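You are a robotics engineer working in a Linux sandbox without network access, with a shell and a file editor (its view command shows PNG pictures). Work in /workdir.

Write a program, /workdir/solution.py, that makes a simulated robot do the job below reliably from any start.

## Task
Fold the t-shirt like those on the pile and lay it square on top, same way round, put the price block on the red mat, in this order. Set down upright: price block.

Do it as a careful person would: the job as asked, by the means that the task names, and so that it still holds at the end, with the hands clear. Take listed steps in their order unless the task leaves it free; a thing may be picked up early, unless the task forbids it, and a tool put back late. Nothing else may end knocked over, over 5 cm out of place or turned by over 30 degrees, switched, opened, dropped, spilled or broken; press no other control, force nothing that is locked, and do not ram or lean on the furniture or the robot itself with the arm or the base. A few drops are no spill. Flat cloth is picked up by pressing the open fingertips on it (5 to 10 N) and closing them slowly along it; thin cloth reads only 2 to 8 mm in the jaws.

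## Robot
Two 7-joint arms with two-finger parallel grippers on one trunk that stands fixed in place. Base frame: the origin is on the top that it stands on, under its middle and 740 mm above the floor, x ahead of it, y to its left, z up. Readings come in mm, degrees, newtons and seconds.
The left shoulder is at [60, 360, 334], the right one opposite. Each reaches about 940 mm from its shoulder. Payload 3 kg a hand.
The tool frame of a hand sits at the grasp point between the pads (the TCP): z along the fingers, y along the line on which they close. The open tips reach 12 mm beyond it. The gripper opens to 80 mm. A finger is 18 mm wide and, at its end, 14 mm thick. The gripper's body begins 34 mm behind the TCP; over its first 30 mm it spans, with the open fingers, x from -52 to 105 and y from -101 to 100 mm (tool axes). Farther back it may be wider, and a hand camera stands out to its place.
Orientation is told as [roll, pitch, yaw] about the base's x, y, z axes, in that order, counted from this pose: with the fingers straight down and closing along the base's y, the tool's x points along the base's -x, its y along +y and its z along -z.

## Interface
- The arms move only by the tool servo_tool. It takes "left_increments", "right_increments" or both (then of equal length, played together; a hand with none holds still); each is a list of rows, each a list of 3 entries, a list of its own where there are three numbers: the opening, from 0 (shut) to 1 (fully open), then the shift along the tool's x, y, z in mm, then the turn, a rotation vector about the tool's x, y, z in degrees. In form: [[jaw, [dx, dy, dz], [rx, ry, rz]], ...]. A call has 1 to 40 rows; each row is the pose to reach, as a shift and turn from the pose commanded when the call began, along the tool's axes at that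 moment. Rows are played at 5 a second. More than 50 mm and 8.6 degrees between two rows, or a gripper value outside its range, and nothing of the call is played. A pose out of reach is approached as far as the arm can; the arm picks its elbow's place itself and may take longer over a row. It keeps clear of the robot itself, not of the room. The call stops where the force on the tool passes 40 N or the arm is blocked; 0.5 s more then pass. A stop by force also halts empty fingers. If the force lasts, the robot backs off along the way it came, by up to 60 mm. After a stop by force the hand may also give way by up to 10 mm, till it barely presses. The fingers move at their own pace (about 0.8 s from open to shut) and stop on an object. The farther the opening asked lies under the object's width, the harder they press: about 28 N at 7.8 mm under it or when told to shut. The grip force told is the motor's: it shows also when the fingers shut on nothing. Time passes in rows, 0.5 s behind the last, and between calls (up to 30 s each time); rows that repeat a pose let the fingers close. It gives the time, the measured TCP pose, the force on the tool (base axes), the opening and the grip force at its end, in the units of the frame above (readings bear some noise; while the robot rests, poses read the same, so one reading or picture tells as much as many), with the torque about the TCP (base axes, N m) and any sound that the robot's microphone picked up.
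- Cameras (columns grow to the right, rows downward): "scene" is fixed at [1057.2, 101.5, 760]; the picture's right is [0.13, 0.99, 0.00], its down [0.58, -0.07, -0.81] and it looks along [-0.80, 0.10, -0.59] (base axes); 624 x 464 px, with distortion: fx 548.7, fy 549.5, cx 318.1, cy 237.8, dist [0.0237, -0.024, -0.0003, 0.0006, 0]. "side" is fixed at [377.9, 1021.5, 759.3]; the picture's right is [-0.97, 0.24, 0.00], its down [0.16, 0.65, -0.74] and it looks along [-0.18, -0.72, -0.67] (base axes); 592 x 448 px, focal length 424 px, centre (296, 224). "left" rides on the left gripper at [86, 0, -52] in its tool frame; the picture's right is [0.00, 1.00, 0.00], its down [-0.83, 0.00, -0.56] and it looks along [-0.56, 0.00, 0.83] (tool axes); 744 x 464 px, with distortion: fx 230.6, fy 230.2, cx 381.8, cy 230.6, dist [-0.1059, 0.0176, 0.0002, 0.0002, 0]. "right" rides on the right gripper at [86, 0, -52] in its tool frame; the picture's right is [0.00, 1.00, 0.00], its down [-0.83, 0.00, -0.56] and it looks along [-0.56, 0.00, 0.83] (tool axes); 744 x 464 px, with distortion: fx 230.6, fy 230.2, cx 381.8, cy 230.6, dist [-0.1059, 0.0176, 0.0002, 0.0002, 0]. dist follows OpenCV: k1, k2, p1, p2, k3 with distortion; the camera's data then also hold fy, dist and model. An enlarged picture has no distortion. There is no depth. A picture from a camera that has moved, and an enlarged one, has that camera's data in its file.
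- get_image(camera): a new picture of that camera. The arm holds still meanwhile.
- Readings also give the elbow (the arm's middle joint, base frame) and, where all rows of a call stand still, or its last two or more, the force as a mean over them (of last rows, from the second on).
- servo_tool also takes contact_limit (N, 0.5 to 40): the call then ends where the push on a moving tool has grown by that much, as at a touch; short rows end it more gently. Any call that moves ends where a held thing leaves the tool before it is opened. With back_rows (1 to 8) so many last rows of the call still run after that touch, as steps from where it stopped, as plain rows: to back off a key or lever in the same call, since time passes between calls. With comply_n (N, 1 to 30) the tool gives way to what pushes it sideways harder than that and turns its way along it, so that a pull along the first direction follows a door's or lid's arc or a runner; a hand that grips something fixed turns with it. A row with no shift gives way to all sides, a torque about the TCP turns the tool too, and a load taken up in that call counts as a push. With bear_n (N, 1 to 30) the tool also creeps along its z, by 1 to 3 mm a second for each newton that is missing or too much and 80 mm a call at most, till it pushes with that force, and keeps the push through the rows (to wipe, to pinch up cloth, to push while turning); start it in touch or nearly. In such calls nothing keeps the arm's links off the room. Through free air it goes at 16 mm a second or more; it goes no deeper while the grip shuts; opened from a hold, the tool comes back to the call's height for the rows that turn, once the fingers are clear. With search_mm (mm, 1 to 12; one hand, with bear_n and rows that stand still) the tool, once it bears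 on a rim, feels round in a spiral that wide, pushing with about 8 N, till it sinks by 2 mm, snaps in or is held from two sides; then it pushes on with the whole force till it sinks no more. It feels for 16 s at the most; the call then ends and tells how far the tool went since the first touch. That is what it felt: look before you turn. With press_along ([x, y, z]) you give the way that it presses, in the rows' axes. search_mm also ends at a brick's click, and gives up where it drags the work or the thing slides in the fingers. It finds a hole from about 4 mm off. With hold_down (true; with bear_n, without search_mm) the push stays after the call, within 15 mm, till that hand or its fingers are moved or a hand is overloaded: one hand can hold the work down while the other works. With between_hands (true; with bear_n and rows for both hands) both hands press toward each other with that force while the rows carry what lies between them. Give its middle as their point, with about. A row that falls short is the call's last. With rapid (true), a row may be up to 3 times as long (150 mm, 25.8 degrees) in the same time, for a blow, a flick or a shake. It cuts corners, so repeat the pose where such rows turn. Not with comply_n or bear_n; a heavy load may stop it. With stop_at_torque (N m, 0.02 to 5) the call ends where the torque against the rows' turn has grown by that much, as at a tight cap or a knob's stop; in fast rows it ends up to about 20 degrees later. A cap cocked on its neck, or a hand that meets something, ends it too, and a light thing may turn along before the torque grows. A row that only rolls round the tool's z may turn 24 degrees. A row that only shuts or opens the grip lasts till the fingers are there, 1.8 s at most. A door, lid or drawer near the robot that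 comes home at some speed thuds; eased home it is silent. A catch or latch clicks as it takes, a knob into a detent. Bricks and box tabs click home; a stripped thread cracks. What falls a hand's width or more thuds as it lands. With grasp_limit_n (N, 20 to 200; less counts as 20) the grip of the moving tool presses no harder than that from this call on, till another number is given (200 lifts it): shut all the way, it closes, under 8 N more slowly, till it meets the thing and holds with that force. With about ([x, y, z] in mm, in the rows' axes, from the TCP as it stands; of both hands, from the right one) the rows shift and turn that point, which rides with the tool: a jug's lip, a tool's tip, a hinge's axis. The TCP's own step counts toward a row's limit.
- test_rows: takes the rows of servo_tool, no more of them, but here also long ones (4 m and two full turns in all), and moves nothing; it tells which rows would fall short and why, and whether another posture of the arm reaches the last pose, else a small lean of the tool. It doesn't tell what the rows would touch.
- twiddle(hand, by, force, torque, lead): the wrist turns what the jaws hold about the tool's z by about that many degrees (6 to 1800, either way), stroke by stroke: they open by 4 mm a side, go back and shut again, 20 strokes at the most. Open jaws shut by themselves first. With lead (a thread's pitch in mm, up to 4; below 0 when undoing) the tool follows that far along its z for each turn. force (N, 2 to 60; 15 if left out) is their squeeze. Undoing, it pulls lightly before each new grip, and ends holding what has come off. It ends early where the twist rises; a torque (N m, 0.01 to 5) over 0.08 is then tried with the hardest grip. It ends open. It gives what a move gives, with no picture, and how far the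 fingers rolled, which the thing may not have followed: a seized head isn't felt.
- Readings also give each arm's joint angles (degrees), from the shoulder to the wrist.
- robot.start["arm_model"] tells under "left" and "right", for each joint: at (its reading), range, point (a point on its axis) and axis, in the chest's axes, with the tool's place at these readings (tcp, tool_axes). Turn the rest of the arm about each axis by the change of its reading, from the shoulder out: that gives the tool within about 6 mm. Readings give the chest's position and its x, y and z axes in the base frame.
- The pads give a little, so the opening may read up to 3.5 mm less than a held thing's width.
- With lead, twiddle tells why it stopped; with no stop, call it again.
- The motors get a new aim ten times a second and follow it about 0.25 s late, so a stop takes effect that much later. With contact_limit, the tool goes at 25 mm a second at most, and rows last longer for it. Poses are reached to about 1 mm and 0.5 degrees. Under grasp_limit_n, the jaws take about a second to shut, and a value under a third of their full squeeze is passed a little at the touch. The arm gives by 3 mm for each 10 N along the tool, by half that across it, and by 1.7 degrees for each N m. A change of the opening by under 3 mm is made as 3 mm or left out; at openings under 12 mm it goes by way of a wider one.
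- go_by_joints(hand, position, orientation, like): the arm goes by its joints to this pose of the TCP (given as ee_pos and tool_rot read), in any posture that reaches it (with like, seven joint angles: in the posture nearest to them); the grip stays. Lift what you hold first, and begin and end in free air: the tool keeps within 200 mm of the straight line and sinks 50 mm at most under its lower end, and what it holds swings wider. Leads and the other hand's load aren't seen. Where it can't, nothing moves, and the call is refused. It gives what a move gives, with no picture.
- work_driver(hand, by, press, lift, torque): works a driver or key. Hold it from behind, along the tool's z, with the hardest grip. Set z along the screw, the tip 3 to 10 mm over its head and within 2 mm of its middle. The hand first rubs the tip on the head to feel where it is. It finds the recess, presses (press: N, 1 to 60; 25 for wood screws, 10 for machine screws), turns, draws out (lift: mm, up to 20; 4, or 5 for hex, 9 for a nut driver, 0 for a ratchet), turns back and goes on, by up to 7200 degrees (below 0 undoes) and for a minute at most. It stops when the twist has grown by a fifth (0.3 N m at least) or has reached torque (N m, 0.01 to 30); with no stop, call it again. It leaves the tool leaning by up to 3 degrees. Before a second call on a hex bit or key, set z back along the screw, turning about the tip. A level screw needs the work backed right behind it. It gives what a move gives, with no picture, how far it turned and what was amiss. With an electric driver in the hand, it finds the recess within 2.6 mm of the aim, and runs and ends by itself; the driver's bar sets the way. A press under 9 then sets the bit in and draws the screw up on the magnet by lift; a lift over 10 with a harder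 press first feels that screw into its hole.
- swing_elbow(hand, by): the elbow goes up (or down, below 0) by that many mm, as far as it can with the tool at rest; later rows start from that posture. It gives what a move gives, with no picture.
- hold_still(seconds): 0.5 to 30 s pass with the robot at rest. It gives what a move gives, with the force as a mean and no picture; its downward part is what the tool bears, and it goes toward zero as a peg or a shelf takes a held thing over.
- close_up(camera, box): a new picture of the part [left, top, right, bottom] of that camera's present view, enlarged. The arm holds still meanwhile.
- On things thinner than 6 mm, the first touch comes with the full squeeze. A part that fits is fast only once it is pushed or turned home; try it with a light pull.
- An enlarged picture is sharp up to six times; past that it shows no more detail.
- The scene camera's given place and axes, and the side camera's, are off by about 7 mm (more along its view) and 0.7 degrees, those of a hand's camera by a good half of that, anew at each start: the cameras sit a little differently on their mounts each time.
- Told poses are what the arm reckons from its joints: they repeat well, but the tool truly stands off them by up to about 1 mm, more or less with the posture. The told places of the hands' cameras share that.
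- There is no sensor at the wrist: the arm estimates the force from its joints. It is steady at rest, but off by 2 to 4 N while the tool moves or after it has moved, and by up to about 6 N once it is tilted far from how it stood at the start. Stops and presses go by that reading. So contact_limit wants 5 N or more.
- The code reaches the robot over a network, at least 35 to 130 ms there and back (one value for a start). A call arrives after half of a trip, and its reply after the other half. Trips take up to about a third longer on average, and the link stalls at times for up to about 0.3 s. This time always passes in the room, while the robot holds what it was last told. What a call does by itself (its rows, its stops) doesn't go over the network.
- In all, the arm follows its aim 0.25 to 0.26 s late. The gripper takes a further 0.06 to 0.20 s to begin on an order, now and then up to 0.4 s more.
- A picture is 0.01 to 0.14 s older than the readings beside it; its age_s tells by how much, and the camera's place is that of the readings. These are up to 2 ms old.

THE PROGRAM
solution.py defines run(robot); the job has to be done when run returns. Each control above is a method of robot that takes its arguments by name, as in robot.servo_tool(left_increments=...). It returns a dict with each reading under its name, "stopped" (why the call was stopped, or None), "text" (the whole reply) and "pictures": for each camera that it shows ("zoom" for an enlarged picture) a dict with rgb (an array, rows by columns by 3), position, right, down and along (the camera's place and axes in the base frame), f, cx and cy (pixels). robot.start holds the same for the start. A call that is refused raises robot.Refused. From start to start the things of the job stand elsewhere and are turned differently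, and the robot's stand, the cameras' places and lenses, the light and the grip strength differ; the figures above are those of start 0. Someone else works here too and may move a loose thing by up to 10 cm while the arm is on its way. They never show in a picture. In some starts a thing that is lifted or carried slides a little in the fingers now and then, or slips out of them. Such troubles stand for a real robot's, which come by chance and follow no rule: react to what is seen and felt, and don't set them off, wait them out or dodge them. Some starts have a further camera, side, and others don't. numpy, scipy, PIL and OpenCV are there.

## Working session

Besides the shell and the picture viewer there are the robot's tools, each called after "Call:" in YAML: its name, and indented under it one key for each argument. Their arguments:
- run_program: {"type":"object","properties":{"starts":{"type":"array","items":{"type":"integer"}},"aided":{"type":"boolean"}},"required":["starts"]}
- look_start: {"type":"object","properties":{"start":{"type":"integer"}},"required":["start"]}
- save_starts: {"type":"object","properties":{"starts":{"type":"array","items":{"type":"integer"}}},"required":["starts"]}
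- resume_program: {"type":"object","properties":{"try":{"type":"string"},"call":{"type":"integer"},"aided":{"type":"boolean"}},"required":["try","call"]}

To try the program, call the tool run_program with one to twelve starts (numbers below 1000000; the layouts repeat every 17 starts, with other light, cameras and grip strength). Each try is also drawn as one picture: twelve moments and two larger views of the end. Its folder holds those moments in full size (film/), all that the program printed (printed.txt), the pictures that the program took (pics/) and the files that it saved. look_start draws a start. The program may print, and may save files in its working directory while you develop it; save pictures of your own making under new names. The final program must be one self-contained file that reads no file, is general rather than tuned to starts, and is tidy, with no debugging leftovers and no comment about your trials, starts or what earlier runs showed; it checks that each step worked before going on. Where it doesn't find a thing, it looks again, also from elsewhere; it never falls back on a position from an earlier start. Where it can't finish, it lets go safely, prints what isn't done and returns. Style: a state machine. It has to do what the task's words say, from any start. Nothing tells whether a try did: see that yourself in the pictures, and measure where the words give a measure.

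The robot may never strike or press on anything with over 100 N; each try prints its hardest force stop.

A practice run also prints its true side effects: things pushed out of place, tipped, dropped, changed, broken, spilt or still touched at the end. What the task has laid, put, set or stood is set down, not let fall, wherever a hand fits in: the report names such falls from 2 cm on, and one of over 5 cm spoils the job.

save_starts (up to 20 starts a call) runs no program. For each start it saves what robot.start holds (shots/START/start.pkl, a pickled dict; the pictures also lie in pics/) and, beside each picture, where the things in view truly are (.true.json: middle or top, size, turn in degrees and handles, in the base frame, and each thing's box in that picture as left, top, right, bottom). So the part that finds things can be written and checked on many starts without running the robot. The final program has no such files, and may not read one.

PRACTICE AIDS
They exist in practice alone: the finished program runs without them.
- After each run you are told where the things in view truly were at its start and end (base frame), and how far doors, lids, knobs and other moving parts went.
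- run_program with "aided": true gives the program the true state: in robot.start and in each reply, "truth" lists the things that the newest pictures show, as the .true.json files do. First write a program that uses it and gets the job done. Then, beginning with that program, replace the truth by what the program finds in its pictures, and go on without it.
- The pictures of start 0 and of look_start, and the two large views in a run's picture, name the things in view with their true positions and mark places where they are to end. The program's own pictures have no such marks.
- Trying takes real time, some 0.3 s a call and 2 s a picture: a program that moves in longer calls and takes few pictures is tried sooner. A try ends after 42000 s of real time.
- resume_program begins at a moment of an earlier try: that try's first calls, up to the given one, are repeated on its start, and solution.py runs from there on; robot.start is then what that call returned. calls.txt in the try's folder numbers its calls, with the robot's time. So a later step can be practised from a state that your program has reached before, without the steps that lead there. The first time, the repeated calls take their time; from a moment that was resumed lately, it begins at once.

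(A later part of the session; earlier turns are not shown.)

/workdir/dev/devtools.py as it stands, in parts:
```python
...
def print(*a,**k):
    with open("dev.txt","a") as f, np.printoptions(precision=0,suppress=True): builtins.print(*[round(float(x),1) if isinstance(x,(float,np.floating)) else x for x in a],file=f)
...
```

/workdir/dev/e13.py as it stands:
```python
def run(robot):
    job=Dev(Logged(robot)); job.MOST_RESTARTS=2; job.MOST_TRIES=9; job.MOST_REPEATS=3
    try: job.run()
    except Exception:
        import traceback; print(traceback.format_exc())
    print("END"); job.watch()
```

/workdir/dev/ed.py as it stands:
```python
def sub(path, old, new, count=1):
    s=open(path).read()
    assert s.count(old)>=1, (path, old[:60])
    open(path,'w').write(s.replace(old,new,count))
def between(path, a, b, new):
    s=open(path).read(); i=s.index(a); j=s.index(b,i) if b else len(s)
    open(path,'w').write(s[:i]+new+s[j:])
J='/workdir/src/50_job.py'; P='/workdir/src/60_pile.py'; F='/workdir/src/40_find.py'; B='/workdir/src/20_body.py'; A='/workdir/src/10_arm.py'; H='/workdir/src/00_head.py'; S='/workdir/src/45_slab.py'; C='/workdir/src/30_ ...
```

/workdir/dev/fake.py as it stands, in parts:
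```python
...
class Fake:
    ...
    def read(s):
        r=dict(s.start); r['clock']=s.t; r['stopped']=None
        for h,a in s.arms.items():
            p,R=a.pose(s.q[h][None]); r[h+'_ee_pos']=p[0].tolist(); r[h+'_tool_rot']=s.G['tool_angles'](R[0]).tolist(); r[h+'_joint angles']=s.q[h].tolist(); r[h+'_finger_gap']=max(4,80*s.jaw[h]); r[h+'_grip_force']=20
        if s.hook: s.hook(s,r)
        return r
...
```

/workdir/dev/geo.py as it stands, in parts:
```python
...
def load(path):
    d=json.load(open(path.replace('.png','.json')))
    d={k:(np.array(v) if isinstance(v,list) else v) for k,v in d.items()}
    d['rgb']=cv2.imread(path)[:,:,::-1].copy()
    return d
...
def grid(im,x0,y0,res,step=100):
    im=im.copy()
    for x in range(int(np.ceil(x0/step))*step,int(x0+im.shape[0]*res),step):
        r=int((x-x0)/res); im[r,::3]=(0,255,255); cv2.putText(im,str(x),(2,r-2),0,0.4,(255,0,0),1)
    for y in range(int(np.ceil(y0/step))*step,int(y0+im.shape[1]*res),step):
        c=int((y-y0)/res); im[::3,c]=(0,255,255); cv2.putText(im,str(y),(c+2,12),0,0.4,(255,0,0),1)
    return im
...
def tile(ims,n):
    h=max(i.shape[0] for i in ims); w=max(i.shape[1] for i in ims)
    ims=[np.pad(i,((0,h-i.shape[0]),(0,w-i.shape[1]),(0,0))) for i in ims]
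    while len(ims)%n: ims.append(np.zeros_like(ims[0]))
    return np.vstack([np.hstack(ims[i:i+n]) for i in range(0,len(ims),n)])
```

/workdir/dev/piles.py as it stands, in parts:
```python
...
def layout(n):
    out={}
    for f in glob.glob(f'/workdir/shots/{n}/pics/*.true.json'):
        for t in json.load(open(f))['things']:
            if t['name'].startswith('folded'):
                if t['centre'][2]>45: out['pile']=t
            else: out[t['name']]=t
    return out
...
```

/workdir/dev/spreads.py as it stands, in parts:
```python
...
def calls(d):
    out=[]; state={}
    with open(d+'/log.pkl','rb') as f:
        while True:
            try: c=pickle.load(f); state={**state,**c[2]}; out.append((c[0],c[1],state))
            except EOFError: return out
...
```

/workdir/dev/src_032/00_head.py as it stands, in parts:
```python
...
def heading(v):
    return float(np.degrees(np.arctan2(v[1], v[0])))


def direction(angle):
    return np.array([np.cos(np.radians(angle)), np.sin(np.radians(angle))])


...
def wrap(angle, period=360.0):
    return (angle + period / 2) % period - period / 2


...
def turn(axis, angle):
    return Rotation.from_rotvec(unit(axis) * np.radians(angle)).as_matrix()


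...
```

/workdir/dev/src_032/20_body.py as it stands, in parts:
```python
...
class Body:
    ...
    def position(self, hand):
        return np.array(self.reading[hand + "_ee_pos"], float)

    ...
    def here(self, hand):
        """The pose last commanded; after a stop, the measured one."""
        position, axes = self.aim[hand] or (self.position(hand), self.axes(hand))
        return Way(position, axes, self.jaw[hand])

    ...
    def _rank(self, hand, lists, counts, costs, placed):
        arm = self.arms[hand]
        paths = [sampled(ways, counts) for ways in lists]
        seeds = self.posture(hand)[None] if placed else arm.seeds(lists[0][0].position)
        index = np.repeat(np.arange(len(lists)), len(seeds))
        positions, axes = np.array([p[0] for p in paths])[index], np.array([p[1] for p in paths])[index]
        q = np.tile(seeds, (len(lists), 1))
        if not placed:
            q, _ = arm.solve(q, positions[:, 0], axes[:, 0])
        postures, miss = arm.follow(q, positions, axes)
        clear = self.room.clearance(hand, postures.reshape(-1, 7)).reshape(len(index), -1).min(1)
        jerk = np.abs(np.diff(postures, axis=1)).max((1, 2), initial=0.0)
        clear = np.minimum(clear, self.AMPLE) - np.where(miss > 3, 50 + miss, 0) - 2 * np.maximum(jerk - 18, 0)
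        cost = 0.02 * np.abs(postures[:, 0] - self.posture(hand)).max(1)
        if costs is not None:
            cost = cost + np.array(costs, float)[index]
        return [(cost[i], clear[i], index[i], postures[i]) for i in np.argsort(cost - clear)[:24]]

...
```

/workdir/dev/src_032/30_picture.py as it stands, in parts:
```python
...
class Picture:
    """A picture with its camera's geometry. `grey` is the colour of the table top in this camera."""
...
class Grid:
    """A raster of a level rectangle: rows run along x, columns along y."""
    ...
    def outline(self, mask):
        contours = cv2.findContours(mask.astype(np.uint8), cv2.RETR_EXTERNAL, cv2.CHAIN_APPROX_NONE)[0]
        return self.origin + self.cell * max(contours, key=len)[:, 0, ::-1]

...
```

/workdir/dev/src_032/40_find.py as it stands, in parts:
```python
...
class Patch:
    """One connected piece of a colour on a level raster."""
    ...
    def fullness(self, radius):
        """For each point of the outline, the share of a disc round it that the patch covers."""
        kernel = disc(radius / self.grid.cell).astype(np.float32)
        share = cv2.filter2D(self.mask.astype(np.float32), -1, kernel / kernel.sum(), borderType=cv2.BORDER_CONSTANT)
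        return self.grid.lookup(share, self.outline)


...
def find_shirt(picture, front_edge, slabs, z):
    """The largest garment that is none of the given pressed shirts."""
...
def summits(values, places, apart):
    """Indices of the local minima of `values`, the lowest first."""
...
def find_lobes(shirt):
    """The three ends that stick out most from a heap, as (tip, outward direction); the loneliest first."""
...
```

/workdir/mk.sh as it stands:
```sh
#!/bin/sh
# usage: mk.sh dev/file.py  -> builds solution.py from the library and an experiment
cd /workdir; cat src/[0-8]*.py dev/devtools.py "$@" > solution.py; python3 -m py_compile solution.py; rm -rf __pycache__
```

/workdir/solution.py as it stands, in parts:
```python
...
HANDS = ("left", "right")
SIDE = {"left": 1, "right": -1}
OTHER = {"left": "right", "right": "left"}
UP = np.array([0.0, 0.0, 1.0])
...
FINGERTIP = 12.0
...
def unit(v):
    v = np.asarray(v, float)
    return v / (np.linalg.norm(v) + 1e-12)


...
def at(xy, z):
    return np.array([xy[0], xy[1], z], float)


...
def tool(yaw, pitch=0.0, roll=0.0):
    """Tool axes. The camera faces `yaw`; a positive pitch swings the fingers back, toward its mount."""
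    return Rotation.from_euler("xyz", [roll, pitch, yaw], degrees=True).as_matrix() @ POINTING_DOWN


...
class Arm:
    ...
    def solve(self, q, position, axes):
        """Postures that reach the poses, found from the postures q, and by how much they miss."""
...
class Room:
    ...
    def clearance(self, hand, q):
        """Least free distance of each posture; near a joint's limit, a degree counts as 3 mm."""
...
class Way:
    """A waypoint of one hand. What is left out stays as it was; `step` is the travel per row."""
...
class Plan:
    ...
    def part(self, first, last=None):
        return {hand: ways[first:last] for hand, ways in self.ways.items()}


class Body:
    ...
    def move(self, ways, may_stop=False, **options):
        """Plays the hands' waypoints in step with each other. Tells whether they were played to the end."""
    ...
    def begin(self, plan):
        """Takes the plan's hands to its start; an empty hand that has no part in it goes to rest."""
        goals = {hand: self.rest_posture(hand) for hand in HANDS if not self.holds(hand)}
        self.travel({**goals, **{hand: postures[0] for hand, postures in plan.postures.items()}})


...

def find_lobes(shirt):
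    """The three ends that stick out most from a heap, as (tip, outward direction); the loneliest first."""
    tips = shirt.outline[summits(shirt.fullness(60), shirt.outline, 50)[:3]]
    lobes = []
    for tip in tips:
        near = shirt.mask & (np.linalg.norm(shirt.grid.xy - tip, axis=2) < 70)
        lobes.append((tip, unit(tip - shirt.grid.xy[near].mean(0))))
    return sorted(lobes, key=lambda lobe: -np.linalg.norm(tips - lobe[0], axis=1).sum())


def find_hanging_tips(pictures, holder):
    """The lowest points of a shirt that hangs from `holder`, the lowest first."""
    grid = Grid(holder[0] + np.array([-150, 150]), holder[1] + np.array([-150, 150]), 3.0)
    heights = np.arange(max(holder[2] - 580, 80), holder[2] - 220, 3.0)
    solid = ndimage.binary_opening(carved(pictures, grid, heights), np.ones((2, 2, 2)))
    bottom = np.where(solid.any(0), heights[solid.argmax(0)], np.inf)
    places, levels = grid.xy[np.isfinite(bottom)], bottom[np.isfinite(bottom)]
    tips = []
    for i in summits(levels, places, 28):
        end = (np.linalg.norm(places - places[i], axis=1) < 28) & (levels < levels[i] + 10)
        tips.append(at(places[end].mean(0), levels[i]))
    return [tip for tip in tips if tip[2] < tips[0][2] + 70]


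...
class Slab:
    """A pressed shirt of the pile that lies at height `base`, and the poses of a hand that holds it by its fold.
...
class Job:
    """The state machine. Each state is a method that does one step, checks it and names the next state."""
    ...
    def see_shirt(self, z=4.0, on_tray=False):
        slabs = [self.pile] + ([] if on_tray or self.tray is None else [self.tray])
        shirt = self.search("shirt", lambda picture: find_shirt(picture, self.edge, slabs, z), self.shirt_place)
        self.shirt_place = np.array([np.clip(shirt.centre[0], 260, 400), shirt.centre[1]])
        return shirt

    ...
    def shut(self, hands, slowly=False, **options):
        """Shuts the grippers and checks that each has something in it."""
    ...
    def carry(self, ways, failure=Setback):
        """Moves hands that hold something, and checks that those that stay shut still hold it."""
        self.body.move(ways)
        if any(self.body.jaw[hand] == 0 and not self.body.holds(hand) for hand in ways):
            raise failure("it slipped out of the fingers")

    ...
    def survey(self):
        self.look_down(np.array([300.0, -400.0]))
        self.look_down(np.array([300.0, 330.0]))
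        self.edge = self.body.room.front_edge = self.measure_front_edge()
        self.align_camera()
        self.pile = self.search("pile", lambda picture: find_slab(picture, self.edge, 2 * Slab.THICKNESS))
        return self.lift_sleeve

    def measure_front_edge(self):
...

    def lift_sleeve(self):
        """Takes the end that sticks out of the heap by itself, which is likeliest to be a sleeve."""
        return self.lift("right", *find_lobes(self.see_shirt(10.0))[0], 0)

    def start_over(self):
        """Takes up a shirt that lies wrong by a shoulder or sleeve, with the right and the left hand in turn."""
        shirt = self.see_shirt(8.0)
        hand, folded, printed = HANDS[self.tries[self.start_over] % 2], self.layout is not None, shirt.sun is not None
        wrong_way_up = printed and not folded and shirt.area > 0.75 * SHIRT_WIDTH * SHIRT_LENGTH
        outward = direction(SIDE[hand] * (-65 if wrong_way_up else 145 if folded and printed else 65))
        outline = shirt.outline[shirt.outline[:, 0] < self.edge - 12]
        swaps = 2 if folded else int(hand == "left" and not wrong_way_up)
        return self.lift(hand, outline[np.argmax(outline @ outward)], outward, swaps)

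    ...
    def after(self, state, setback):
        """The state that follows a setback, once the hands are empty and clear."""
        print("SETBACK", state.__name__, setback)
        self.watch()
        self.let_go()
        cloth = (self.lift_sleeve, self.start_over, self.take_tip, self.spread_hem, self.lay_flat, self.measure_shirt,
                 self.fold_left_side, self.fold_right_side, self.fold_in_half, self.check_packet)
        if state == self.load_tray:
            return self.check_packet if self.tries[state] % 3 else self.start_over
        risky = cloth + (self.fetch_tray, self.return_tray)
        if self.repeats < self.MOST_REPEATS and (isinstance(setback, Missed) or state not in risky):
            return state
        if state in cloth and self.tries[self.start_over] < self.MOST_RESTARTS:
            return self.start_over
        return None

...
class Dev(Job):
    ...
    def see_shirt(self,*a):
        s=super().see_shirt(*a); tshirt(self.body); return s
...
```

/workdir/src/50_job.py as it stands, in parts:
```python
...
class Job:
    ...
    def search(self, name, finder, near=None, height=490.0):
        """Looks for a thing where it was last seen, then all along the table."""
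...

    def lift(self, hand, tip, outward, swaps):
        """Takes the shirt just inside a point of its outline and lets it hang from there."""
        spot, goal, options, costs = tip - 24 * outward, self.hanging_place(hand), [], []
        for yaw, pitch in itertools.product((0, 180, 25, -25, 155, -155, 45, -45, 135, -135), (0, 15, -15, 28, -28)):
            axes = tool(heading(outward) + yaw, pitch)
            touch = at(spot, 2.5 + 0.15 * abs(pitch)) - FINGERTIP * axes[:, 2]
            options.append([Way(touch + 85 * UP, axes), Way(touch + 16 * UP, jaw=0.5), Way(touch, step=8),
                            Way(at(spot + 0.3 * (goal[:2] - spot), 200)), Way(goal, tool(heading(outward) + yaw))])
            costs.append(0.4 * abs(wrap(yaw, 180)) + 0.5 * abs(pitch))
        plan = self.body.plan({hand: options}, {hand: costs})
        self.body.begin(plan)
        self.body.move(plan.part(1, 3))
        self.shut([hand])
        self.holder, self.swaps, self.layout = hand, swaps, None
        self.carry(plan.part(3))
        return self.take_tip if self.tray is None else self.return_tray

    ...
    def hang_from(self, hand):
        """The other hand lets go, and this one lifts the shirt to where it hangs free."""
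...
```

View /tmp/s.png

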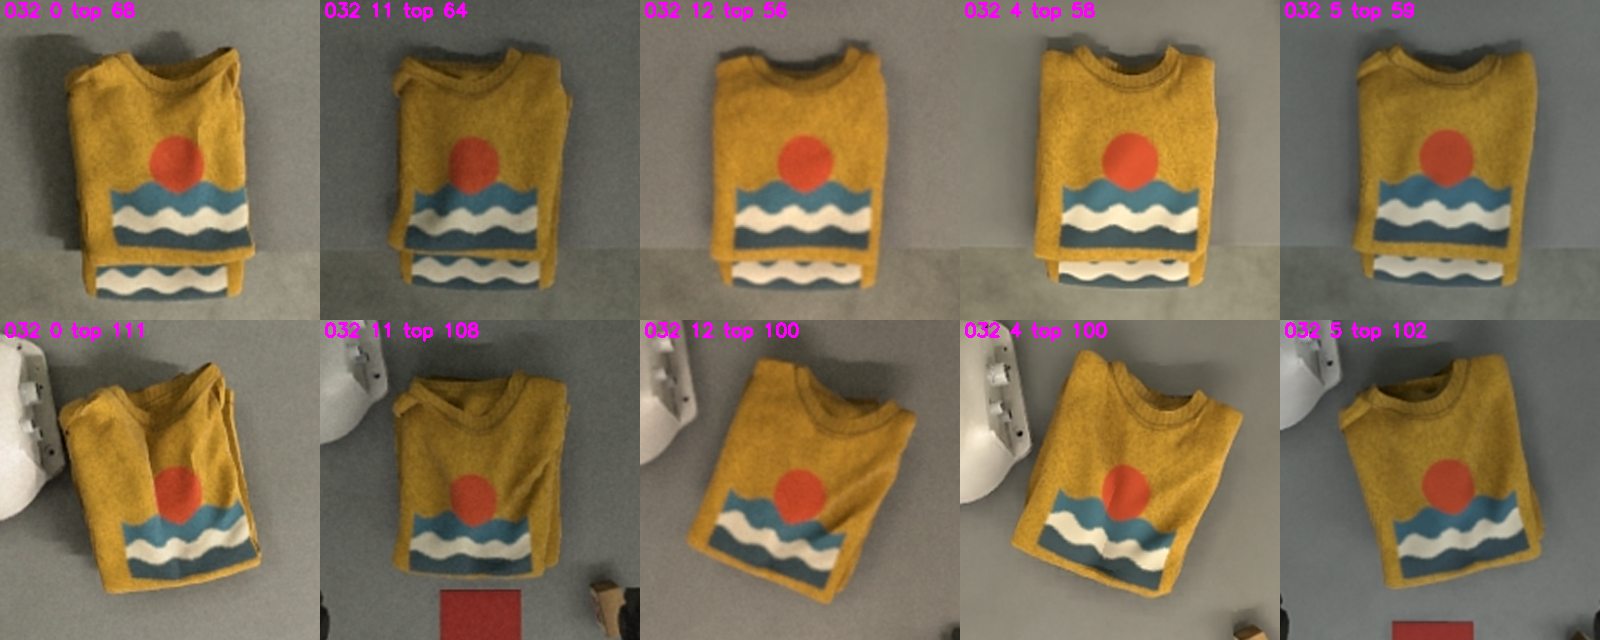

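```bash
cd /workdir/dev && cat lib2.py piles.py | head -40; ls ../shots | tr '\n' ' '; cat > heaps.py <<'E'
"""heap pictures of all recorded runs -> lobes"""
from lib2 import *
import sys,os,re,pickle
from geo import load
from spreads import calls
out={}
for d in sorted(glob.glob('/workdir/runs/03[12]_*')):
    txt=open(d+'/dev.txt').read(); m=re.search(r'STATE take_tip call (\d+)',txt); edge=float(re.search(r'felt ([\d.]+)',txt).group(1))
    cs=calls(d); idx=[n for n,c in enumerate(cs) if c[0]=='get_image' and c[1]['camera']=='left']
    fs=[f for f in sorted(glob.glob(d+'/pics/*_left.png')) if '/000_' not in f]
    k=max(i for i,n in enumerate(idx) if n<int(m.group(1))); p=Picture(load(fs[k]),Picture(load(fs[0])).grey)
    t=[t for t in cs[idx[k]][2]['truth'] if t['name']=='yellow t-shirt'][0]
    s=find_shirt(p,edge,[],10.0); c=np.array(t['centre'][:2]); ref=heading(np.array(t['own_corners'][3][:2])-c)
    tips=s.outline[summits(s.fullness(60),s.outline,50)[:6]]; f=s.fullness(60)[summits(s.fullness(60),s.outline,50)[:6]]
    print(d[-11:],c,round(ref),*['(%d,%d,f%.2f)'%(wrap(heading(x-c)-ref),np.linalg.norm(x-c),ff) for x,ff in zip(tips,f)])
    out[d]=(edge,s,c,ref)
pickle.dump({d:(e,s.grid.origin,s.mask,c,r) for d,(e,s,c,r) in out.items()},open('/tmp/heaps.pkl','wb'))
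E
python heaps.py
```

```text
import glob
src="".join(open(f).read() for f in sorted(glob.glob('/workdir/src/[0-8]*.py')))
exec(src)
def explain(*a): pass
import json,glob
def layout(n):
    out={}
    for f in glob.glob(f'/workdir/shots/{n}/pics/*.true.json'):
        for t in json.load(open(f))['things']:
            if t['name'].startswith('folded'):
                if t['centre'][2]>45: out['pile']=t
            else: out[t['name']]=t
    return out
if __name__=='__main__':
    for n in list(range(17))+[17,34]:
        L=layout(n); p=L.get('pile'); print(n,p and (p['centre'][:2],p['yaw']),L['red mat']['top'][:2],L['price block']['centre'][:2],L['price block']['yaw'])
0 1 10 1000 11 12 13 14 15 16 17 18 2 26 3 34 4 43 5 5003 6 7 8 9 999999 /031_start0 [233. -87.] 137 (155,140,f0.27) (1,131,f0.28) (-147,119,f0.35) (117,116,f0.38) (-39,102,f0.39) (-90,104,f0.39)
/031_start1 [241.  34.] 133 (154,140,f0.25) (5,128,f0.27) (-149,114,f0.35) (-36,102,f0.39) (-82,101,f0.39) (115,109,f0.40)
/031_start2 [146.   8.] 108 (154,137,f0.26) (3,131,f0.28) (-151,113,f0.34) (109,113,f0.37) (-32,103,f0.38) (-92,97,f0.40)
/031_start3 [176. -32.] 128 (152,142,f0.26) (4,130,f0.29) (-152,113,f0.35) (-31,100,f0.38) (111,118,f0.39) (-86,94,f0.40)
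/031_start4 [179.  -6.] 146 (154,136,f0.24) (1,138,f0.28) (-149,113,f0.34) (-33,112,f0.38) (109,107,f0.40) (-77,105,f0.40)
/031_start5 [248. -52.] 148 (151,130,f0.26) (5,139,f0.28) (-146,108,f0.34) (-31,111,f0.39) (-79,101,f0.40) (107,107,f0.40)
/031_start7 [258. -45.] 151 (156,134,f0.26) (1,133,f0.27) (-150,114,f0.35) (-34,109,f0.38) (-86,106,f0.39) (116,108,f0.40)
/031_start8 [254. -52.] 138 (156,136,f0.26) (3,128,f0.27) (-147,117,f0.35) (-37,104,f0.38) (-86,104,f0.39) (116,107,f0.40)
/032_start0 [233. -87.] 137 (155,140,f0.26) (2,130,f0.28) (-147,118,f0.35) (117,116,f0.38) (-88,103,f0.39) (-39,102,f0.39)
/032_start1 [241.  34.] 133 (153,139,f0.25) (3,129,f0.27) (-149,114,f0.35) (-36,102,f0.39) (-82,101,f0.39) (115,109,f0.41)
032_start10 [217. -90.] 126 (154,132,f0.27) (0,135,f0.28) (-144,112,f0.35) (-35,108,f0.38) (114,110,f0.39) (-82,102,f0.39)
032_start11 [184. -61.] 146 (153,134,f0.25) (3,134,f0.29) (-150,110,f0.34) (110,110,f0.39) (-30,106,f0.39) (-78,98,f0.40)
032_start12 [241.  -1.] 149 (153,138,f0.25) (5,130,f0.28) (-152,113,f0.35) (-30,105,f0.39) (-84,100,f0.40) (111,108,f0.41)
032_start13 [184. -95.] 123 (154,137,f0.27) (2,128,f0.29) (-148,115,f0.34) (114,114,f0.38) (-35,101,f0.38) (-98,102,f0.39)
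/032_start2 [146.   8.] 108 (153,138,f0.25) (3,130,f0.29) (-148,112,f0.34) (112,115,f0.38) (-31,103,f0.38) (-89,97,f0.40)
/032_start3 [176. -32.] 128 (152,142,f0.26) (4,130,f0.29) (-152,113,f0.35) (-31,100,f0.38) (111,118,f0.39) (-81,93,f0.40)
/032_start4 [179.  -6.] 146 (154,136,f0.24) (0,138,f0.28) (-149,113,f0.35) (-30,113,f0.39) (109,106,f0.40) (-80,105,f0.40)
/032_start5 [248. -52.] 148 (152,131,f0.26) (4,139,f0.28) (-148,108,f0.34) (-32,111,f0.38) (-79,101,f0.39) (110,110,f0.40)
/032_start6 [213.  25.] 116 (154,137,f0.25) (3,133,f0.28) (-149,111,f0.34) (-31,104,f0.38) (111,113,f0.39) (-83,98,f0.39)
/032_start7 [258. -45.] 151 (156,134,f0.25) (1,132,f0.27) (-149,114,f0.36) (-35,109,f0.38) (-85,106,f0.39) (115,107,f0.40)
```

```bash
cd /workdir && cp dev/src_032/50_job.py src/50_job.py && cd dev && cat > heaps2.py <<'E'
from lib2 import *
import pickle
D=pickle.load(open('/tmp/heaps.pkl','rb'))
def patch(o,m):
    g=Grid((o[0],o[0]+2*m.shape[0]-1),(o[1],o[1]+2*m.shape[1]-1)); return Patch(g,m)
if __name__=='__main__':
  for r in (45,60,75,90):
    rows=[]
    for d,(e,o,m,c,ref) in D.items():
        s=patch(o,m); f=s.fullness(r); a=np.array([wrap(heading(x-c)-ref) for x in s.outline])
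        rows.append([f[np.abs(wrap(a-k))<15].min() for k in (154,3,-149,113,-34,-85)])
    rows=np.array(rows); print(r,rows.mean(0).round(3),'margin',(rows[:,3:].min(1)-rows[:,2]).min().round(3),(rows[:,2]-rows[:,0]).min().round(3))
  for d,(e,o,m,c,ref) in list(D.items())[::3]: print([(round(wrap(heading(t-c)-ref)),round(wrap(heading(u)-ref))) for t,u in find_lobes(patch(o,m))])
  from piles import layout
  for n in range(17):
    t=layout(n or 17).get('yellow t-shirt'); 
    if t: c=np.array(t['centre'][:2]); ref=heading(np.array(t['own_corners'][3][:2])-c); print(n,c,round(ref),(c+108*direction(ref+3)).round(),(c+92*direction(ref-149)).round())
E
python heaps2.py
```

```text
45 [0.256 0.314 0.358 0.406 0.37  0.402] margin -0.004 0.084
60 [0.256 0.281 0.346 0.392 0.385 0.395] margin 0.023 0.075
75 [0.259 0.273 0.342 0.382 0.4   0.389] margin 0.029 0.07
90 [0.265 0.266 0.339 0.372 0.404 0.383] margin 0.024 0.061
[(2, 3), (155, 165), (-148, -152)]
[(4, -1), (153, 166), (-152, -153)]
[(1, 4), (157, 167), (-150, -157)]
[(3, 3), (154, 163), (-150, -153)]
[(5, 7), (154, 165), (-152, -156)]
[(4, -1), (153, 167), (-152, -153)]
[(4, 2), (154, 168), (-149, -151)]
0 [233. -87.] 137 [150. -18.] [ 323. -106.]
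1 [241.  34.] 133 [164. 110.] [329.   8.]
2 [146.   8.] 108 [107. 109.] [216. -52.]
3 [176. -32.] 128 [104.  49.] [262. -64.]
4 [179.  -6.] 146 [86. 49.] [271. -11.]
5 [248. -52.] 148 [154.   1.] [340. -54.]
6 [213.  25.] 116 [161. 120.] [290. -26.]
7 [258. -45.] 151 [161.   2.] [350. -42.]
8 [254. -52.] 138 [170.  16.] [344. -69.]
9 [ 315. -424.] 123 [ 251. -337.] [ 398. -464.]
10 [217. -90.] 126 [149.  -6.] [ 302. -126.]
11 [184. -61.] 146 [91. -6.] [276. -66.]
12 [241.  -1.] 149 [146.  50.] [333.  -1.]
13 [184. -95.] 123 [121.  -7.] [ 266. -136.]
14 [238. -13.] 132 [162.  64.] [326. -40.]
15 [237. -55.] 108 [198.  46.] [ 307. -115.]
16 [ 290. -196.] 118 [ 235. -103.] [ 369. -244.]
```

```bash
cd /workdir && cat > /tmp/p.py <<'E'
import sys; sys.path.insert(0,'/workdir/dev')
from ed import *
between(F,"def find_lobes","def find_hanging_tips",'''def find_sleeves(heap):
    """The two ends of a heap that are likeliest to be sleeves, as (tip, outward direction).

    Of the three ends that stick out most, they are the one that lies by itself and the blunter of the others.
    """
    tips = list(heap.outline[summits(heap.fullness(75), heap.outline, 50)[:3]])
    lonely = tips.pop(np.argmax([np.linalg.norm(tip - tips, axis=1).sum() for tip in tips]))
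    sleeves = []
    for tip in [lonely] + tips[-1:]:
        near = heap.mask & (np.linalg.norm(heap.grid.xy - tip, axis=2) < 70)
        sleeves.append((tip, unit(tip - heap.grid.xy[near].mean(0))))
    return sleeves


''')
between(J,"    def lift_sleeve(self):","    def start_over",'''    def lift_sleeves(self):
        """Takes a sleeve of the heap with each hand, and turns the pair till each hand is on its own side."""
        sleeves = dict(zip(("right", "left"), find_sleeves(self.see_shirt(10.0))))
        spots = {hand: tip - 24 * outward for hand, (tip, outward) in sleeves.items()}
        swing = wrap(90 - heading(spots["left"] - spots["right"]))
        options, costs = {}, {}
        for hand, side in SIDE.items():
            outward, options[hand], costs[hand] = heading(sleeves[hand][1]), [], []
            halfway = np.array([300, 0]) + 125 * side * direction(90 - swing / 2)
            for yaw, pitch, share in itertools.product((0, 180, 30, -30, 150, -150), (0, 15, -15, 30, -30), (1, 0.5, 0)):
                axes = tool(outward + yaw, pitch)
                touch = at(spots[hand], 2.5 + 0.15 * abs(pitch)) - FINGERTIP * axes[:, 2]
                options[hand].append([
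                    Way(touch + 85 * UP, axes), Way(touch + 16 * UP, jaw=0.5), Way(touch, step=8), Way(touch + 90 * UP, step=25),
                    Way(at(halfway, 300), tool(outward + yaw + share * swing / 2, pitch / 2)),
                    Way([340, 160 * side, 440], tool(outward + yaw + share * swing))])
                away = -axes[:2, 2] @ unit(spots[hand] - spots[OTHER[hand]])
                costs[hand].append(0.3 * abs(wrap(yaw, 180)) + 0.4 * abs(pitch) + 8 * (1 - share) - 24 * away)
        plan = self.body.plan(options, costs)
        self.body.begin(plan)
        self.body.move(plan.part(1, 3))
        self.shut(HANDS)
        self.carry(plan.part(3))
        self.holder, self.hanging = "right", 410.0
        return self.spread_hem

''')
sub(J,"return self.lift_sleeve\n","return self.lift_sleeves\n")
sub(P,"self.lift_sleeve,","self.lift_sleeves,")
E
python /tmp/p.py && ./mk.sh dev/e13.py && cat > dev/fakeC.py <<'E'
"""fakeC.py N...: the two-handed lift from the heap"""
from fake import *
from piles import layout
import time
G={}; exec(open('/workdir/solution.py').read(),G); G['print']=lambda *a:print('   ',*a) if a[0] in('PLAN','REFUSED') else 0; g=type('g',(),G)
for n in map(int,sys.argv[1:]):
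    L=layout(n or 17); edge=L['red mat']['top'][0]+85; os.chdir('/tmp')
    f=Fake(G,n); f.room.front_edge=edge; job=g.Job(f); job.edge=job.body.room.front_edge=edge
    job.pile=g.Slab(L['pile']['centre'][:2],L['pile']['yaw']-90,42)
    t=L['yellow t-shirt']; c=np.array(t['centre'][:2]); ref=g.heading(np.array(t['own_corners'][3][:2])-c)
    G['find_sleeves']=lambda *a:[(c+132*g.direction(ref+3),g.direction(ref+3)),(c+114*g.direction(ref-149),g.direction(ref-153))]
    job.see_shirt=lambda *a:None; G['hangs_open']=lambda *a:True; print('layout',n); t0=time.time()
    try: job.lift_sleeves()()
    except g.Setback as e: print('   SETBACK',e)
    print('    %.1f s'%(time.time()-t0))
E
cd dev && python fakeC.py 0 1 2 3 4 5 6 7 8 9 10 11 12 13 14 15 16 | cut -c1-200
```

```text
layout 0
    PLAN lift_sleeves 11 {'l': 10, 'r': 15} r.joint7=11@[150, -17, 14]
    PLAN spread_hem 35 {'l': 0, 'r': 6}
    1.4 s
layout 1
    PLAN lift_sleeves 31 {'l': 10, 'r': 15}
    PLAN spread_hem 35 {'l': 0, 'r': 0}
    1.2 s
layout 2
    PLAN lift_sleeves -10 {'l': 11, 'r': 3} between=-10@[269, -31, 155]
     !! clearance {'right': 37, 'between': -2}
     !! clearance {'left': 75, 'between': -2}
     !! clearance {'left': 39, 'right': 25, 'between': -10}
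    PLAN spread_hem 35 {'l': 1, 'r': 0}
    1.6 s
layout 3
    PLAN lift_sleeves 6 {'l': 10, 'r': 54} r.trunk=5@[103, 54, 17] between=24@[266, -64, 107]
     !! clearance {'right': 35, 'between': -5}
     !! clearance {'left': 75, 'between': -5}
     !! clearance {'left': 77, 'right': 6, 'between': 35}
     !! clearance {'left': 77, 'right': 6, 'between': 44}
     !! clearance {'left': 82, 'right': 8, 'between': 24}
    PLAN spread_hem 35 {'l': 0, 'r': 0}
    1.2 s
layout 4
    PLAN lift_sleeves -5 {'l': 10, 'r': 75} r.trunk=-4@[86, 49, 14]
     !! clearance {'left': 77, 'right': -5, 'between': 38}
     !! clearance {'left': 77, 'right': -5, 'between': 38}
     !! clearance {'left': 80, 'right': -1, 'between': 39}
    PLAN spread_hem 35 {'l': 0, 'r': 6}
    1.3 s
layout 5
    PLAN lift_sleeves 16 {'l': 10, 'r': 15}
    PLAN spread_hem 35 {'l': 0, 'r': 3}
    1.3 s
layout 6
    PLAN lift_sleeves 6 {'l': 10, 'r': 4} between=6@[311, -16, 134]
     !! clearance {'right': 76, 'between': 7}
     !! clearance {'left': 75, 'between': 7}
     !! clearance {'left': 76, 'right': 52, 'between': 6}
    PLAN spread_hem 35 {'l': 0, 'r': 0}
    1.4 s
layout 7
    PLAN lift_sleeves 18 {'l': 10, 'r': 15}
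    PLAN spread_hem 35 {'l': 0, 'r': 3}
    1.1 s
layout 8
    PLAN lift_sleeves 28 {'l': 10, 'r': 15}
    PLAN spread_hem 35 {'l': 0, 'r': 0}
    1.2 s
layout 9
    PLAN lift_sleeves -104 {'l': 18, 'r': 84} r.back=2@[201, -113, 258] r.joint4=0@[249, -297, 136] between=-103@[375, -416, 37]
   SETBACK the arms have no room for the move
    1.3 s
layout 10
    PLAN lift_sleeves 1 {'l': 10, 'r': 0} between=0@[332, -81, 155]
     !! clearance {'left': 79, 'between': 9}
     !! clearance {'left': 79, 'right': 21, 'between': 1}
    PLAN spread_hem 35 {'l': 0, 'r': 0}
    1.4 s
layout 11
    PLAN lift_sleeves -15 {'l': 21, 'r': 0} r.trunk=-15@[91, -5, 30] between=-8@[277, -64, 16]
   SETBACK the arms have no room for the move
    0.9 s
layout 12
    PLAN lift_sleeves 20 {'l': 10, 'r': 15}
    PLAN spread_hem 35 {'l': 0, 'r': 3}
    1.2 s
layout 13
    PLAN lift_sleeves -10 {'l': 10, 'r': 0} r.trunk=-4@[121, -7, 14] between=-10@[270, -136, 47]
     !! clearance {'left': 7, 'between': -8}
     !! clearance {'left': 77, 'right': -4, 'between': -10}
     !! clearance {'left': 77, 'right': -4, 'between': -9}
     !! clearance {'left': 82, 'right': 0, 'between': -10}
    PLAN spread_hem 35 {'l': 0, 'r': 9}
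    1.2 s
layout 14
    PLAN lift_sleeves 32 {'l': 10, 'r': 75}
    PLAN spread_hem 35 {'l': 0, 'r': 0}
    1.3 s
layout 15
    PLAN lift_sleeves -7 {'l': 10, 'r': 9} between=-7@[326, -94, 134]
     !! clearance {'left': 6, 'between': 0}
     !! clearance {'left': 77, 'right': 35, 'between': -6}
     !! clearance {'left': 77, 'right': 35, 'between': -6}
     !! clearance {'left': 76, 'right': 36, 'between': -7}
    PLAN spread_hem 35 {'l': 0, 'r': 0}
    1.3 s
layout 16
    PLAN lift_sleeves -7 {'l': 22, 'r': 9} between=-6@[370, -243, 66]
     !! clearance {'left': 98, 'between': -6}
     !! clearance {'left': 77, 'right': 48, 'between': -7}
     !! clearance {'left': 77, 'right': 55, 'between': -5}
     !! clearance {'left': 35, 'right': 33, 'between': -6}
    PLAN spread_hem 35 {'l': 1, 'r': 0}
    1.5 s
```

```bash
cd /workdir/dev && cat > k3.py <<'E'
from fake import *
from piles import layout
G={}; exec(open('/workdir/solution.py').read(),G); g=type('g',(),G)
for n in range(17):
    L=layout(n or 17); edge=L['red mat']['top'][0]+85
    f=Fake(G,n); room=f.room; room.front_edge=edge
    t=L['yellow t-shirt']; c=np.array(t['centre'][:2]); ref=g.heading(np.array(t['own_corners'][3][:2])-c)
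    S={'right':(c+108*g.direction(ref+3),ref+3),'left':(c+92*g.direction(ref-149),ref-153)}
    C={}
    for h,(spot,o) in S.items():
        arm=f.arms[h]; opts=[(y,p) for y in range(-180,180,30) for p in (0,15,-15,30,-30)]
        A=np.array([g.tool(o+y,p) for y,p in opts]); P=np.array([g.at(spot,2.5+0.15*abs(p))-12*a[:,2] for (y,p),a in zip(opts,A)])
        seeds=arm.seeds(P[0]); i=np.repeat(np.arange(len(opts)),len(seeds)); q,m=arm.solve(np.tile(seeds,(len(opts),1)),P[i],A[i])
        cl=room.clearance(h,q)-100*(m>2); k=cl>-10; C[h]=(q[k],cl[k],[opts[j] for j in i[k]])
    (ql,cl,ol),(qr,cr,orr)=C['left'],C['right']
    if not len(ql) or not len(qr): print(n,'none'); continue
    B=np.array([room.between({'left':np.tile(a,(len(qr),1)),'right':qr}) for a in ql]); T=np.minimum(np.minimum(B,cl[:,None]),cr[None])
    out=[]
    for lim in (30,60,90):
        M=np.where(np.array([abs(g.wrap(y,180))<=lim for y,p in ol])[:,None]&np.array([abs(g.wrap(y,180))<=lim for y,p in orr])[None],np.minimum(T,36)-0.01*np.abs(np.array(ol)[:,1])[:,None]-0.01*np.abs(np.array(orr)[:,1])[None],-999); a,b=np.unravel_index(M.argmax(),M.shape); out.append('%d L%s R%s'%(T[a,b],ol[a],orr[b]))
    print(n,' | '.join(out))
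E
python k3.py
```

```text
0 36 L(-180, -15) R(30, 0) | 36 L(-180, -15) R(30, 0) | 36 L(-180, -15) R(30, 0)
1 36 L(-180, -15) R(-150, 0) | 36 L(-180, -15) R(-150, 0) | 36 L(-180, -15) R(-150, 0)
2 35 L(30, 30) R(150, -15) | 35 L(30, 30) R(150, -15) | 35 L(30, 30) R(150, -15)
3 14 L(-30, 30) R(-150, 15) | 27 L(0, 30) R(120, -15) | 27 L(0, 30) R(120, -15)
4 12 L(-30, 30) R(30, -15) | 15 L(-180, 0) R(-60, 30) | 15 L(-180, 0) R(-60, 30)
5 36 L(-180, -15) R(30, 0) | 36 L(-180, -15) R(30, 0) | 36 L(-180, -15) R(30, 0)
6 37 L(-30, 30) R(-150, 0) | 37 L(-30, 30) R(-150, 0) | 37 L(-30, 30) R(-150, 0)
7 36 L(-180, -15) R(30, 0) | 36 L(-180, -15) R(30, 0) | 36 L(-180, -15) R(30, 0)
8 40 L(-180, -15) R(-180, 0) | 40 L(-180, -15) R(-180, 0) | 40 L(-180, -15) R(-180, 0)
9 -40 L(-180, -30) R(-150, -15) | -40 L(-60, 30) R(-120, -15) | -40 L(-60, 30) R(-120, -15)
10 36 L(-180, -15) R(30, 0) | 36 L(-180, -15) R(30, 0) | 36 L(-180, -15) R(30, 0)
11 10 L(30, 30) R(150, 30) | 10 L(30, 30) R(150, 30) | 10 L(30, 30) R(150, 30)
12 36 L(-180, -15) R(30, 0) | 36 L(-180, -15) R(30, 0) | 36 L(-180, -15) R(30, 0)
13 20 L(0, 30) R(30, -15) | 26 L(-30, 30) R(60, -15) | 26 L(-30, 30) R(60, -15)
14 40 L(-180, -15) R(-150, 0) | 40 L(-180, -15) R(-150, 0) | 40 L(-180, -15) R(-150, 0)
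15 47 L(-30, 30) R(-150, 0) | 47 L(-30, 30) R(-150, 0) | 47 L(-30, 30) R(-150, 0)
16 38 L(30, 30) R(-180, 0) | 38 L(30, 30) R(-180, 0) | 38 L(30, 30) R(-180, 0)
```

```bash
cd /workdir && cat > /tmp/p.py <<'E'
import sys; sys.path.insert(0,'/workdir/dev')
from ed import *
between(J,"    def lift(self, hand","    def start_over",'''    def grasp(self, tips):
        """Each hand takes the shirt just inside a point of its outline, given as (tip, outward direction)."""
        options, costs = {}, {}
        for hand, (tip, outward) in tips.items():
            options[hand], costs[hand] = [], []
            for yaw, pitch in itertools.product(range(-180, 180, 30), (0, 15, -15, 30, -30)):
                axes = tool(heading(outward) + yaw, pitch)
                touch = at(tip - 24 * outward, 2.5 + 0.15 * abs(pitch)) - FINGERTIP * axes[:, 2]
                options[hand].append([Way(touch + 85 * UP, axes), Way(touch + 16 * UP, jaw=0.5), Way(touch, step=8),
                                      Way(touch + 85 * UP, step=25)])
                away = -axes[:2, 2] @ unit(tip - tips.get(OTHER[hand], tips[hand])[0])
                costs[hand].append(0.2 * abs(wrap(yaw, 180)) + 0.3 * abs(pitch) - 14 * away)
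        plan = self.body.plan(options, costs)
        self.body.begin(plan)
        self.body.move(plan.part(1, 3))
        self.shut(list(tips))
        self.carry(plan.part(3))
        self.layout = None

    def upright(self, hand, twist=0.0):
        """The hand's axes with the fingers pointing straight down, turned about the vertical."""
        return tool(heading(self.body.here(hand).axes[:, 1]) - 90 + twist)

    def lift(self, hand, tip, outward, swaps):
        self.grasp({hand: (tip, outward)})
        self.swaps = swaps
        self.hang_from(hand)
        return self.take_tip if self.tray is None else self.return_tray

    def lift_sleeves(self):
        """Takes a sleeve of the heap with each hand, and turns the pair till each hand is on its own side."""
        self.grasp(dict(zip(("right", "left"), find_sleeves(self.see_shirt(10.0)))))
        swing = wrap(90 - heading(self.body.position("left") - self.body.position("right")))
        options, costs = {}, {}
        for hand, side in SIDE.items():
            axes, options[hand], costs[hand] = self.body.here(hand).axes, [], []
            for share, middle, apart in itertools.product((1, 0.5, 0, -0.4), (300, 350), (130, 155)):
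                first, second = ([middle, 0] + side * apart * direction(90 - left * swing) for left in (0.75, 0.4))
                options[hand].append([Way(at(first, 220), turn(UP, 0.25 * share * swing) @ axes),
                                      Way(at(second, 340), self.upright(hand, 0.6 * share * swing)),
                                      Way([340, 160 * side, 440], self.upright(hand, share * swing))])
                costs[hand].append(10 * (1 - share) + 0.1 * apart + 0.05 * middle)
        self.carry(self.body.plan(options, costs, placed=HANDS).ways)
        self.holder, self.hanging = "right", 410.0
        return self.spread_hem

''')
sub(B,"np.argsort(cost - clear)[:24]","np.argsort(cost - clear)[:60]")
E
python /tmp/p.py && ./mk.sh dev/e13.py && cd dev && python fakeC.py 0 1 2 3 4 5 6 7 8 9 10 11 12 13 14 15 16 | cut -c1-200
```

```text
layout 0
    PLAN grasp 29 {'r': 30, 'l': 2}
    PLAN lift_sleeves 20 {'l': 13, 'r': 0}
     !! miss left 10.728093373149314
    PLAN spread_hem 35 {'l': 0, 'r': 9}
    0.7 s
layout 1
    PLAN grasp 32 {'r': 0, 'l': 33}
    PLAN lift_sleeves 34 {'l': 12, 'r': 0}
    PLAN spread_hem 35 {'l': 1, 'r': 0}
    0.8 s
layout 2
    PLAN grasp 10 {'r': 31, 'l': 33} between=10@[219, -53, 102]
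     !! clearance {'right': 37, 'between': -2}
     !! clearance {'left': 75, 'between': -2}
    PLAN lift_sleeves 25 {'l': 7, 'r': 0} between=24@[254, -53, 117]
    PLAN spread_hem 34 {'l': 1, 'r': 0}
    1.4 s
layout 3
    PLAN grasp 25 {'r': 52, 'l': 33} between=24@[266, -64, 33]
    PLAN lift_sleeves 25 {'l': 6, 'r': 8} between=24@[296, -56, 119]
    PLAN spread_hem 34 {'l': 1, 'r': 0}
    0.7 s
layout 4
    PLAN grasp 13 {'r': 37, 'l': 33} r.trunk=12@[89, 49, 16] between=13@[274, -9, 17]
    PLAN lift_sleeves 0 {'l': 1, 'r': 2} l.joint7=0@[340, 159, 439] r.back=0@[261, -95, 339] r.joint7=0@[277, -107, 359] between=10@[417, 91, 310]
     !! clearance {'left': 0, 'right': -3, 'between': 11}
    PLAN spread_hem 0 {'l': 1, 'r': 0} l.joint7=0@[340, 165, 443] r.joint7=0@[340, -158, 438]
     !! clearance {'left': 4, 'right': 0, 'between': 96}
     !! clearance {'left': 0, 'right': 0, 'between': 76}
   SETBACK a hand fell short of its pose
    0.6 s
layout 5
    PLAN grasp 30 {'r': 30, 'l': 2}
    PLAN lift_sleeves -7 {'l': 2, 'r': 0} l.back=-6@[339, 160, 440]
     !! clearance {'left': -6, 'right': 34, 'between': 49}
    PLAN spread_hem 0 {'l': 2, 'r': 1} l.back=2@[339, 165, 443] r.joint7=0@[279, -155, 249]
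     !! clearance {'left': 7, 'right': 26, 'between': 146}
     !! clearance {'left': 41, 'right': 0, 'between': 140}
    0.6 s
layout 6
    PLAN grasp 35 {'r': 5, 'l': 33}
    PLAN lift_sleeves -6 {'l': 0, 'r': 0} l.back=-6@[339, 160, 439]
     !! clearance {'left': -6, 'right': 56, 'between': 35}
    PLAN spread_hem 0 {'l': 2, 'r': 0} l.back=2@[339, 165, 443] l.joint7=0@[376, 194, 114]
     !! clearance {'left': 7, 'right': 76, 'between': 147}
     !! clearance {'left': 0, 'right': 47, 'between': 139}
    0.9 s
layout 7
    PLAN grasp 30 {'r': 30, 'l': 2}
    PLAN lift_sleeves -8 {'l': 2, 'r': 0} l.back=-6@[339, 160, 440]
     !! clearance {'left': -6, 'right': 33, 'between': 50}
    PLAN spread_hem 0 {'l': 2, 'r': 1} l.back=2@[339, 165, 443] r.joint7=0@[251, -154, 276]
     !! clearance {'left': 7, 'right': 24, 'between': 146}
     !! clearance {'left': 41, 'right': 0, 'between': 140}
    0.6 s
layout 8
    PLAN grasp 34 {'r': 0, 'l': 2}
    PLAN lift_sleeves -6 {'l': 2, 'r': 0} l.back=-6@[339, 160, 440]
     !! clearance {'left': -6, 'right': 29, 'between': 55}
    PLAN spread_hem 3 {'l': 2, 'r': 0} l.back=2@[339, 165, 443]
     !! clearance {'left': 7, 'right': 76, 'between': 172}
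    0.7 s
layout 9
    PLAN grasp -65 {'r': 8, 'l': 24} r.joint4=3@[256, -339, 102] l.table=3@[394, -443, 18] l.joint4=12@[396, -452, 103] between=-64@[396, -455, 74]
   SETBACK the arms have no room for the move
    0.4 s
layout 10
    PLAN grasp 33 {'r': 40, 'l': 33}
    PLAN lift_sleeves 21 {'l': 4, 'r': 4}
    PLAN spread_hem 28 {'l': 2, 'r': 9}
    0.9 s
layout 11
    PLAN grasp -2 {'r': 32, 'l': 2} r.trunk=-1@[93, -7, 16] between=-2@[277, -64, 101]
     !! clearance {'left': 93, 'between': -2}
     !! clearance {'left': 77, 'right': -2, 'between': 1}
     !! clearance {'left': 77, 'right': -2, 'between': 6}
     !! clearance {'left': 117, 'right': 2, 'between': -2}
    PLAN lift_sleeves -8 {'l': 0, 'r': 0} l.back=-6@[340, 160, 439] between=3@[298, -51, 118]
     !! clearance {'left': -6, 'right': 19, 'between': 5}
    PLAN spread_hem 3 {'l': 8, 'r': 3} l.back=3@[339, 165, 444] r.joint7=10@[368, -142, 55]
     !! clearance {'left': 2, 'right': 32, 'between': 142}
    0.5 s
layout 12
    PLAN grasp 34 {'r': 35, 'l': 2}
    PLAN lift_sleeves -7 {'l': 0, 'r': 0} l.back=-6@[340, 160, 439] r.joint7=0@[314, -147, 419]
     !! clearance {'left': -7, 'right': 0, 'between': 44}
    PLAN spread_hem 0 {'l': 2, 'r': 0} l.back=2@[339, 165, 443] r.joint7=0@[340, -159, 439]
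     !! clearance {'left': 7, 'right': 0, 'between': 144}
     !! clearance {'left': 41, 'right': 0, 'between': 141}
   SETBACK a hand fell short of its pose
    0.5 s
layout 13
    PLAN grasp 13 {'r': 1, 'l': 33} between=13@[270, -136, 102]
     !! clearance {'left': 7, 'between': 14}
    PLAN lift_sleeves 25 {'l': 6, 'r': 1} between=24@[296, -121, 117]
    PLAN spread_hem 35 {'l': 1, 'r': 1}
    0.8 s
layout 14
    PLAN grasp 35 {'r': 5, 'l': 33}
    PLAN lift_sleeves 34 {'l': 12, 'r': 0}
    PLAN spread_hem 35 {'l': 1, 'r': 6}
    0.6 s
layout 15
    PLAN grasp 35 {'r': 33, 'l': 33}
     !! clearance {'left': 6, 'between': 36}
    PLAN lift_sleeves -6 {'l': 0, 'r': 0} l.back=-6@[339, 160, 439] between=15@[386, 99, 373]
     !! clearance {'left': -6, 'right': 48, 'between': 15}
    PLAN spread_hem 0 {'l': 2, 'r': 2} l.back=2@[339, 165, 443] l.joint7=0@[376, 194, 114] r.joint7=0@[251, -155, 276]
     !! clearance {'left': 7, 'right': 31, 'between': 96}
     !! clearance {'left': 0, 'right': 0, 'between': 89}
    0.8 s
layout 16
    PLAN grasp 35 {'r': 33, 'l': 33}
    PLAN lift_sleeves 16 {'l': 13, 'r': 0}
    PLAN spread_hem 35 {'l': 0, 'r': 0}
    0.8 s
```

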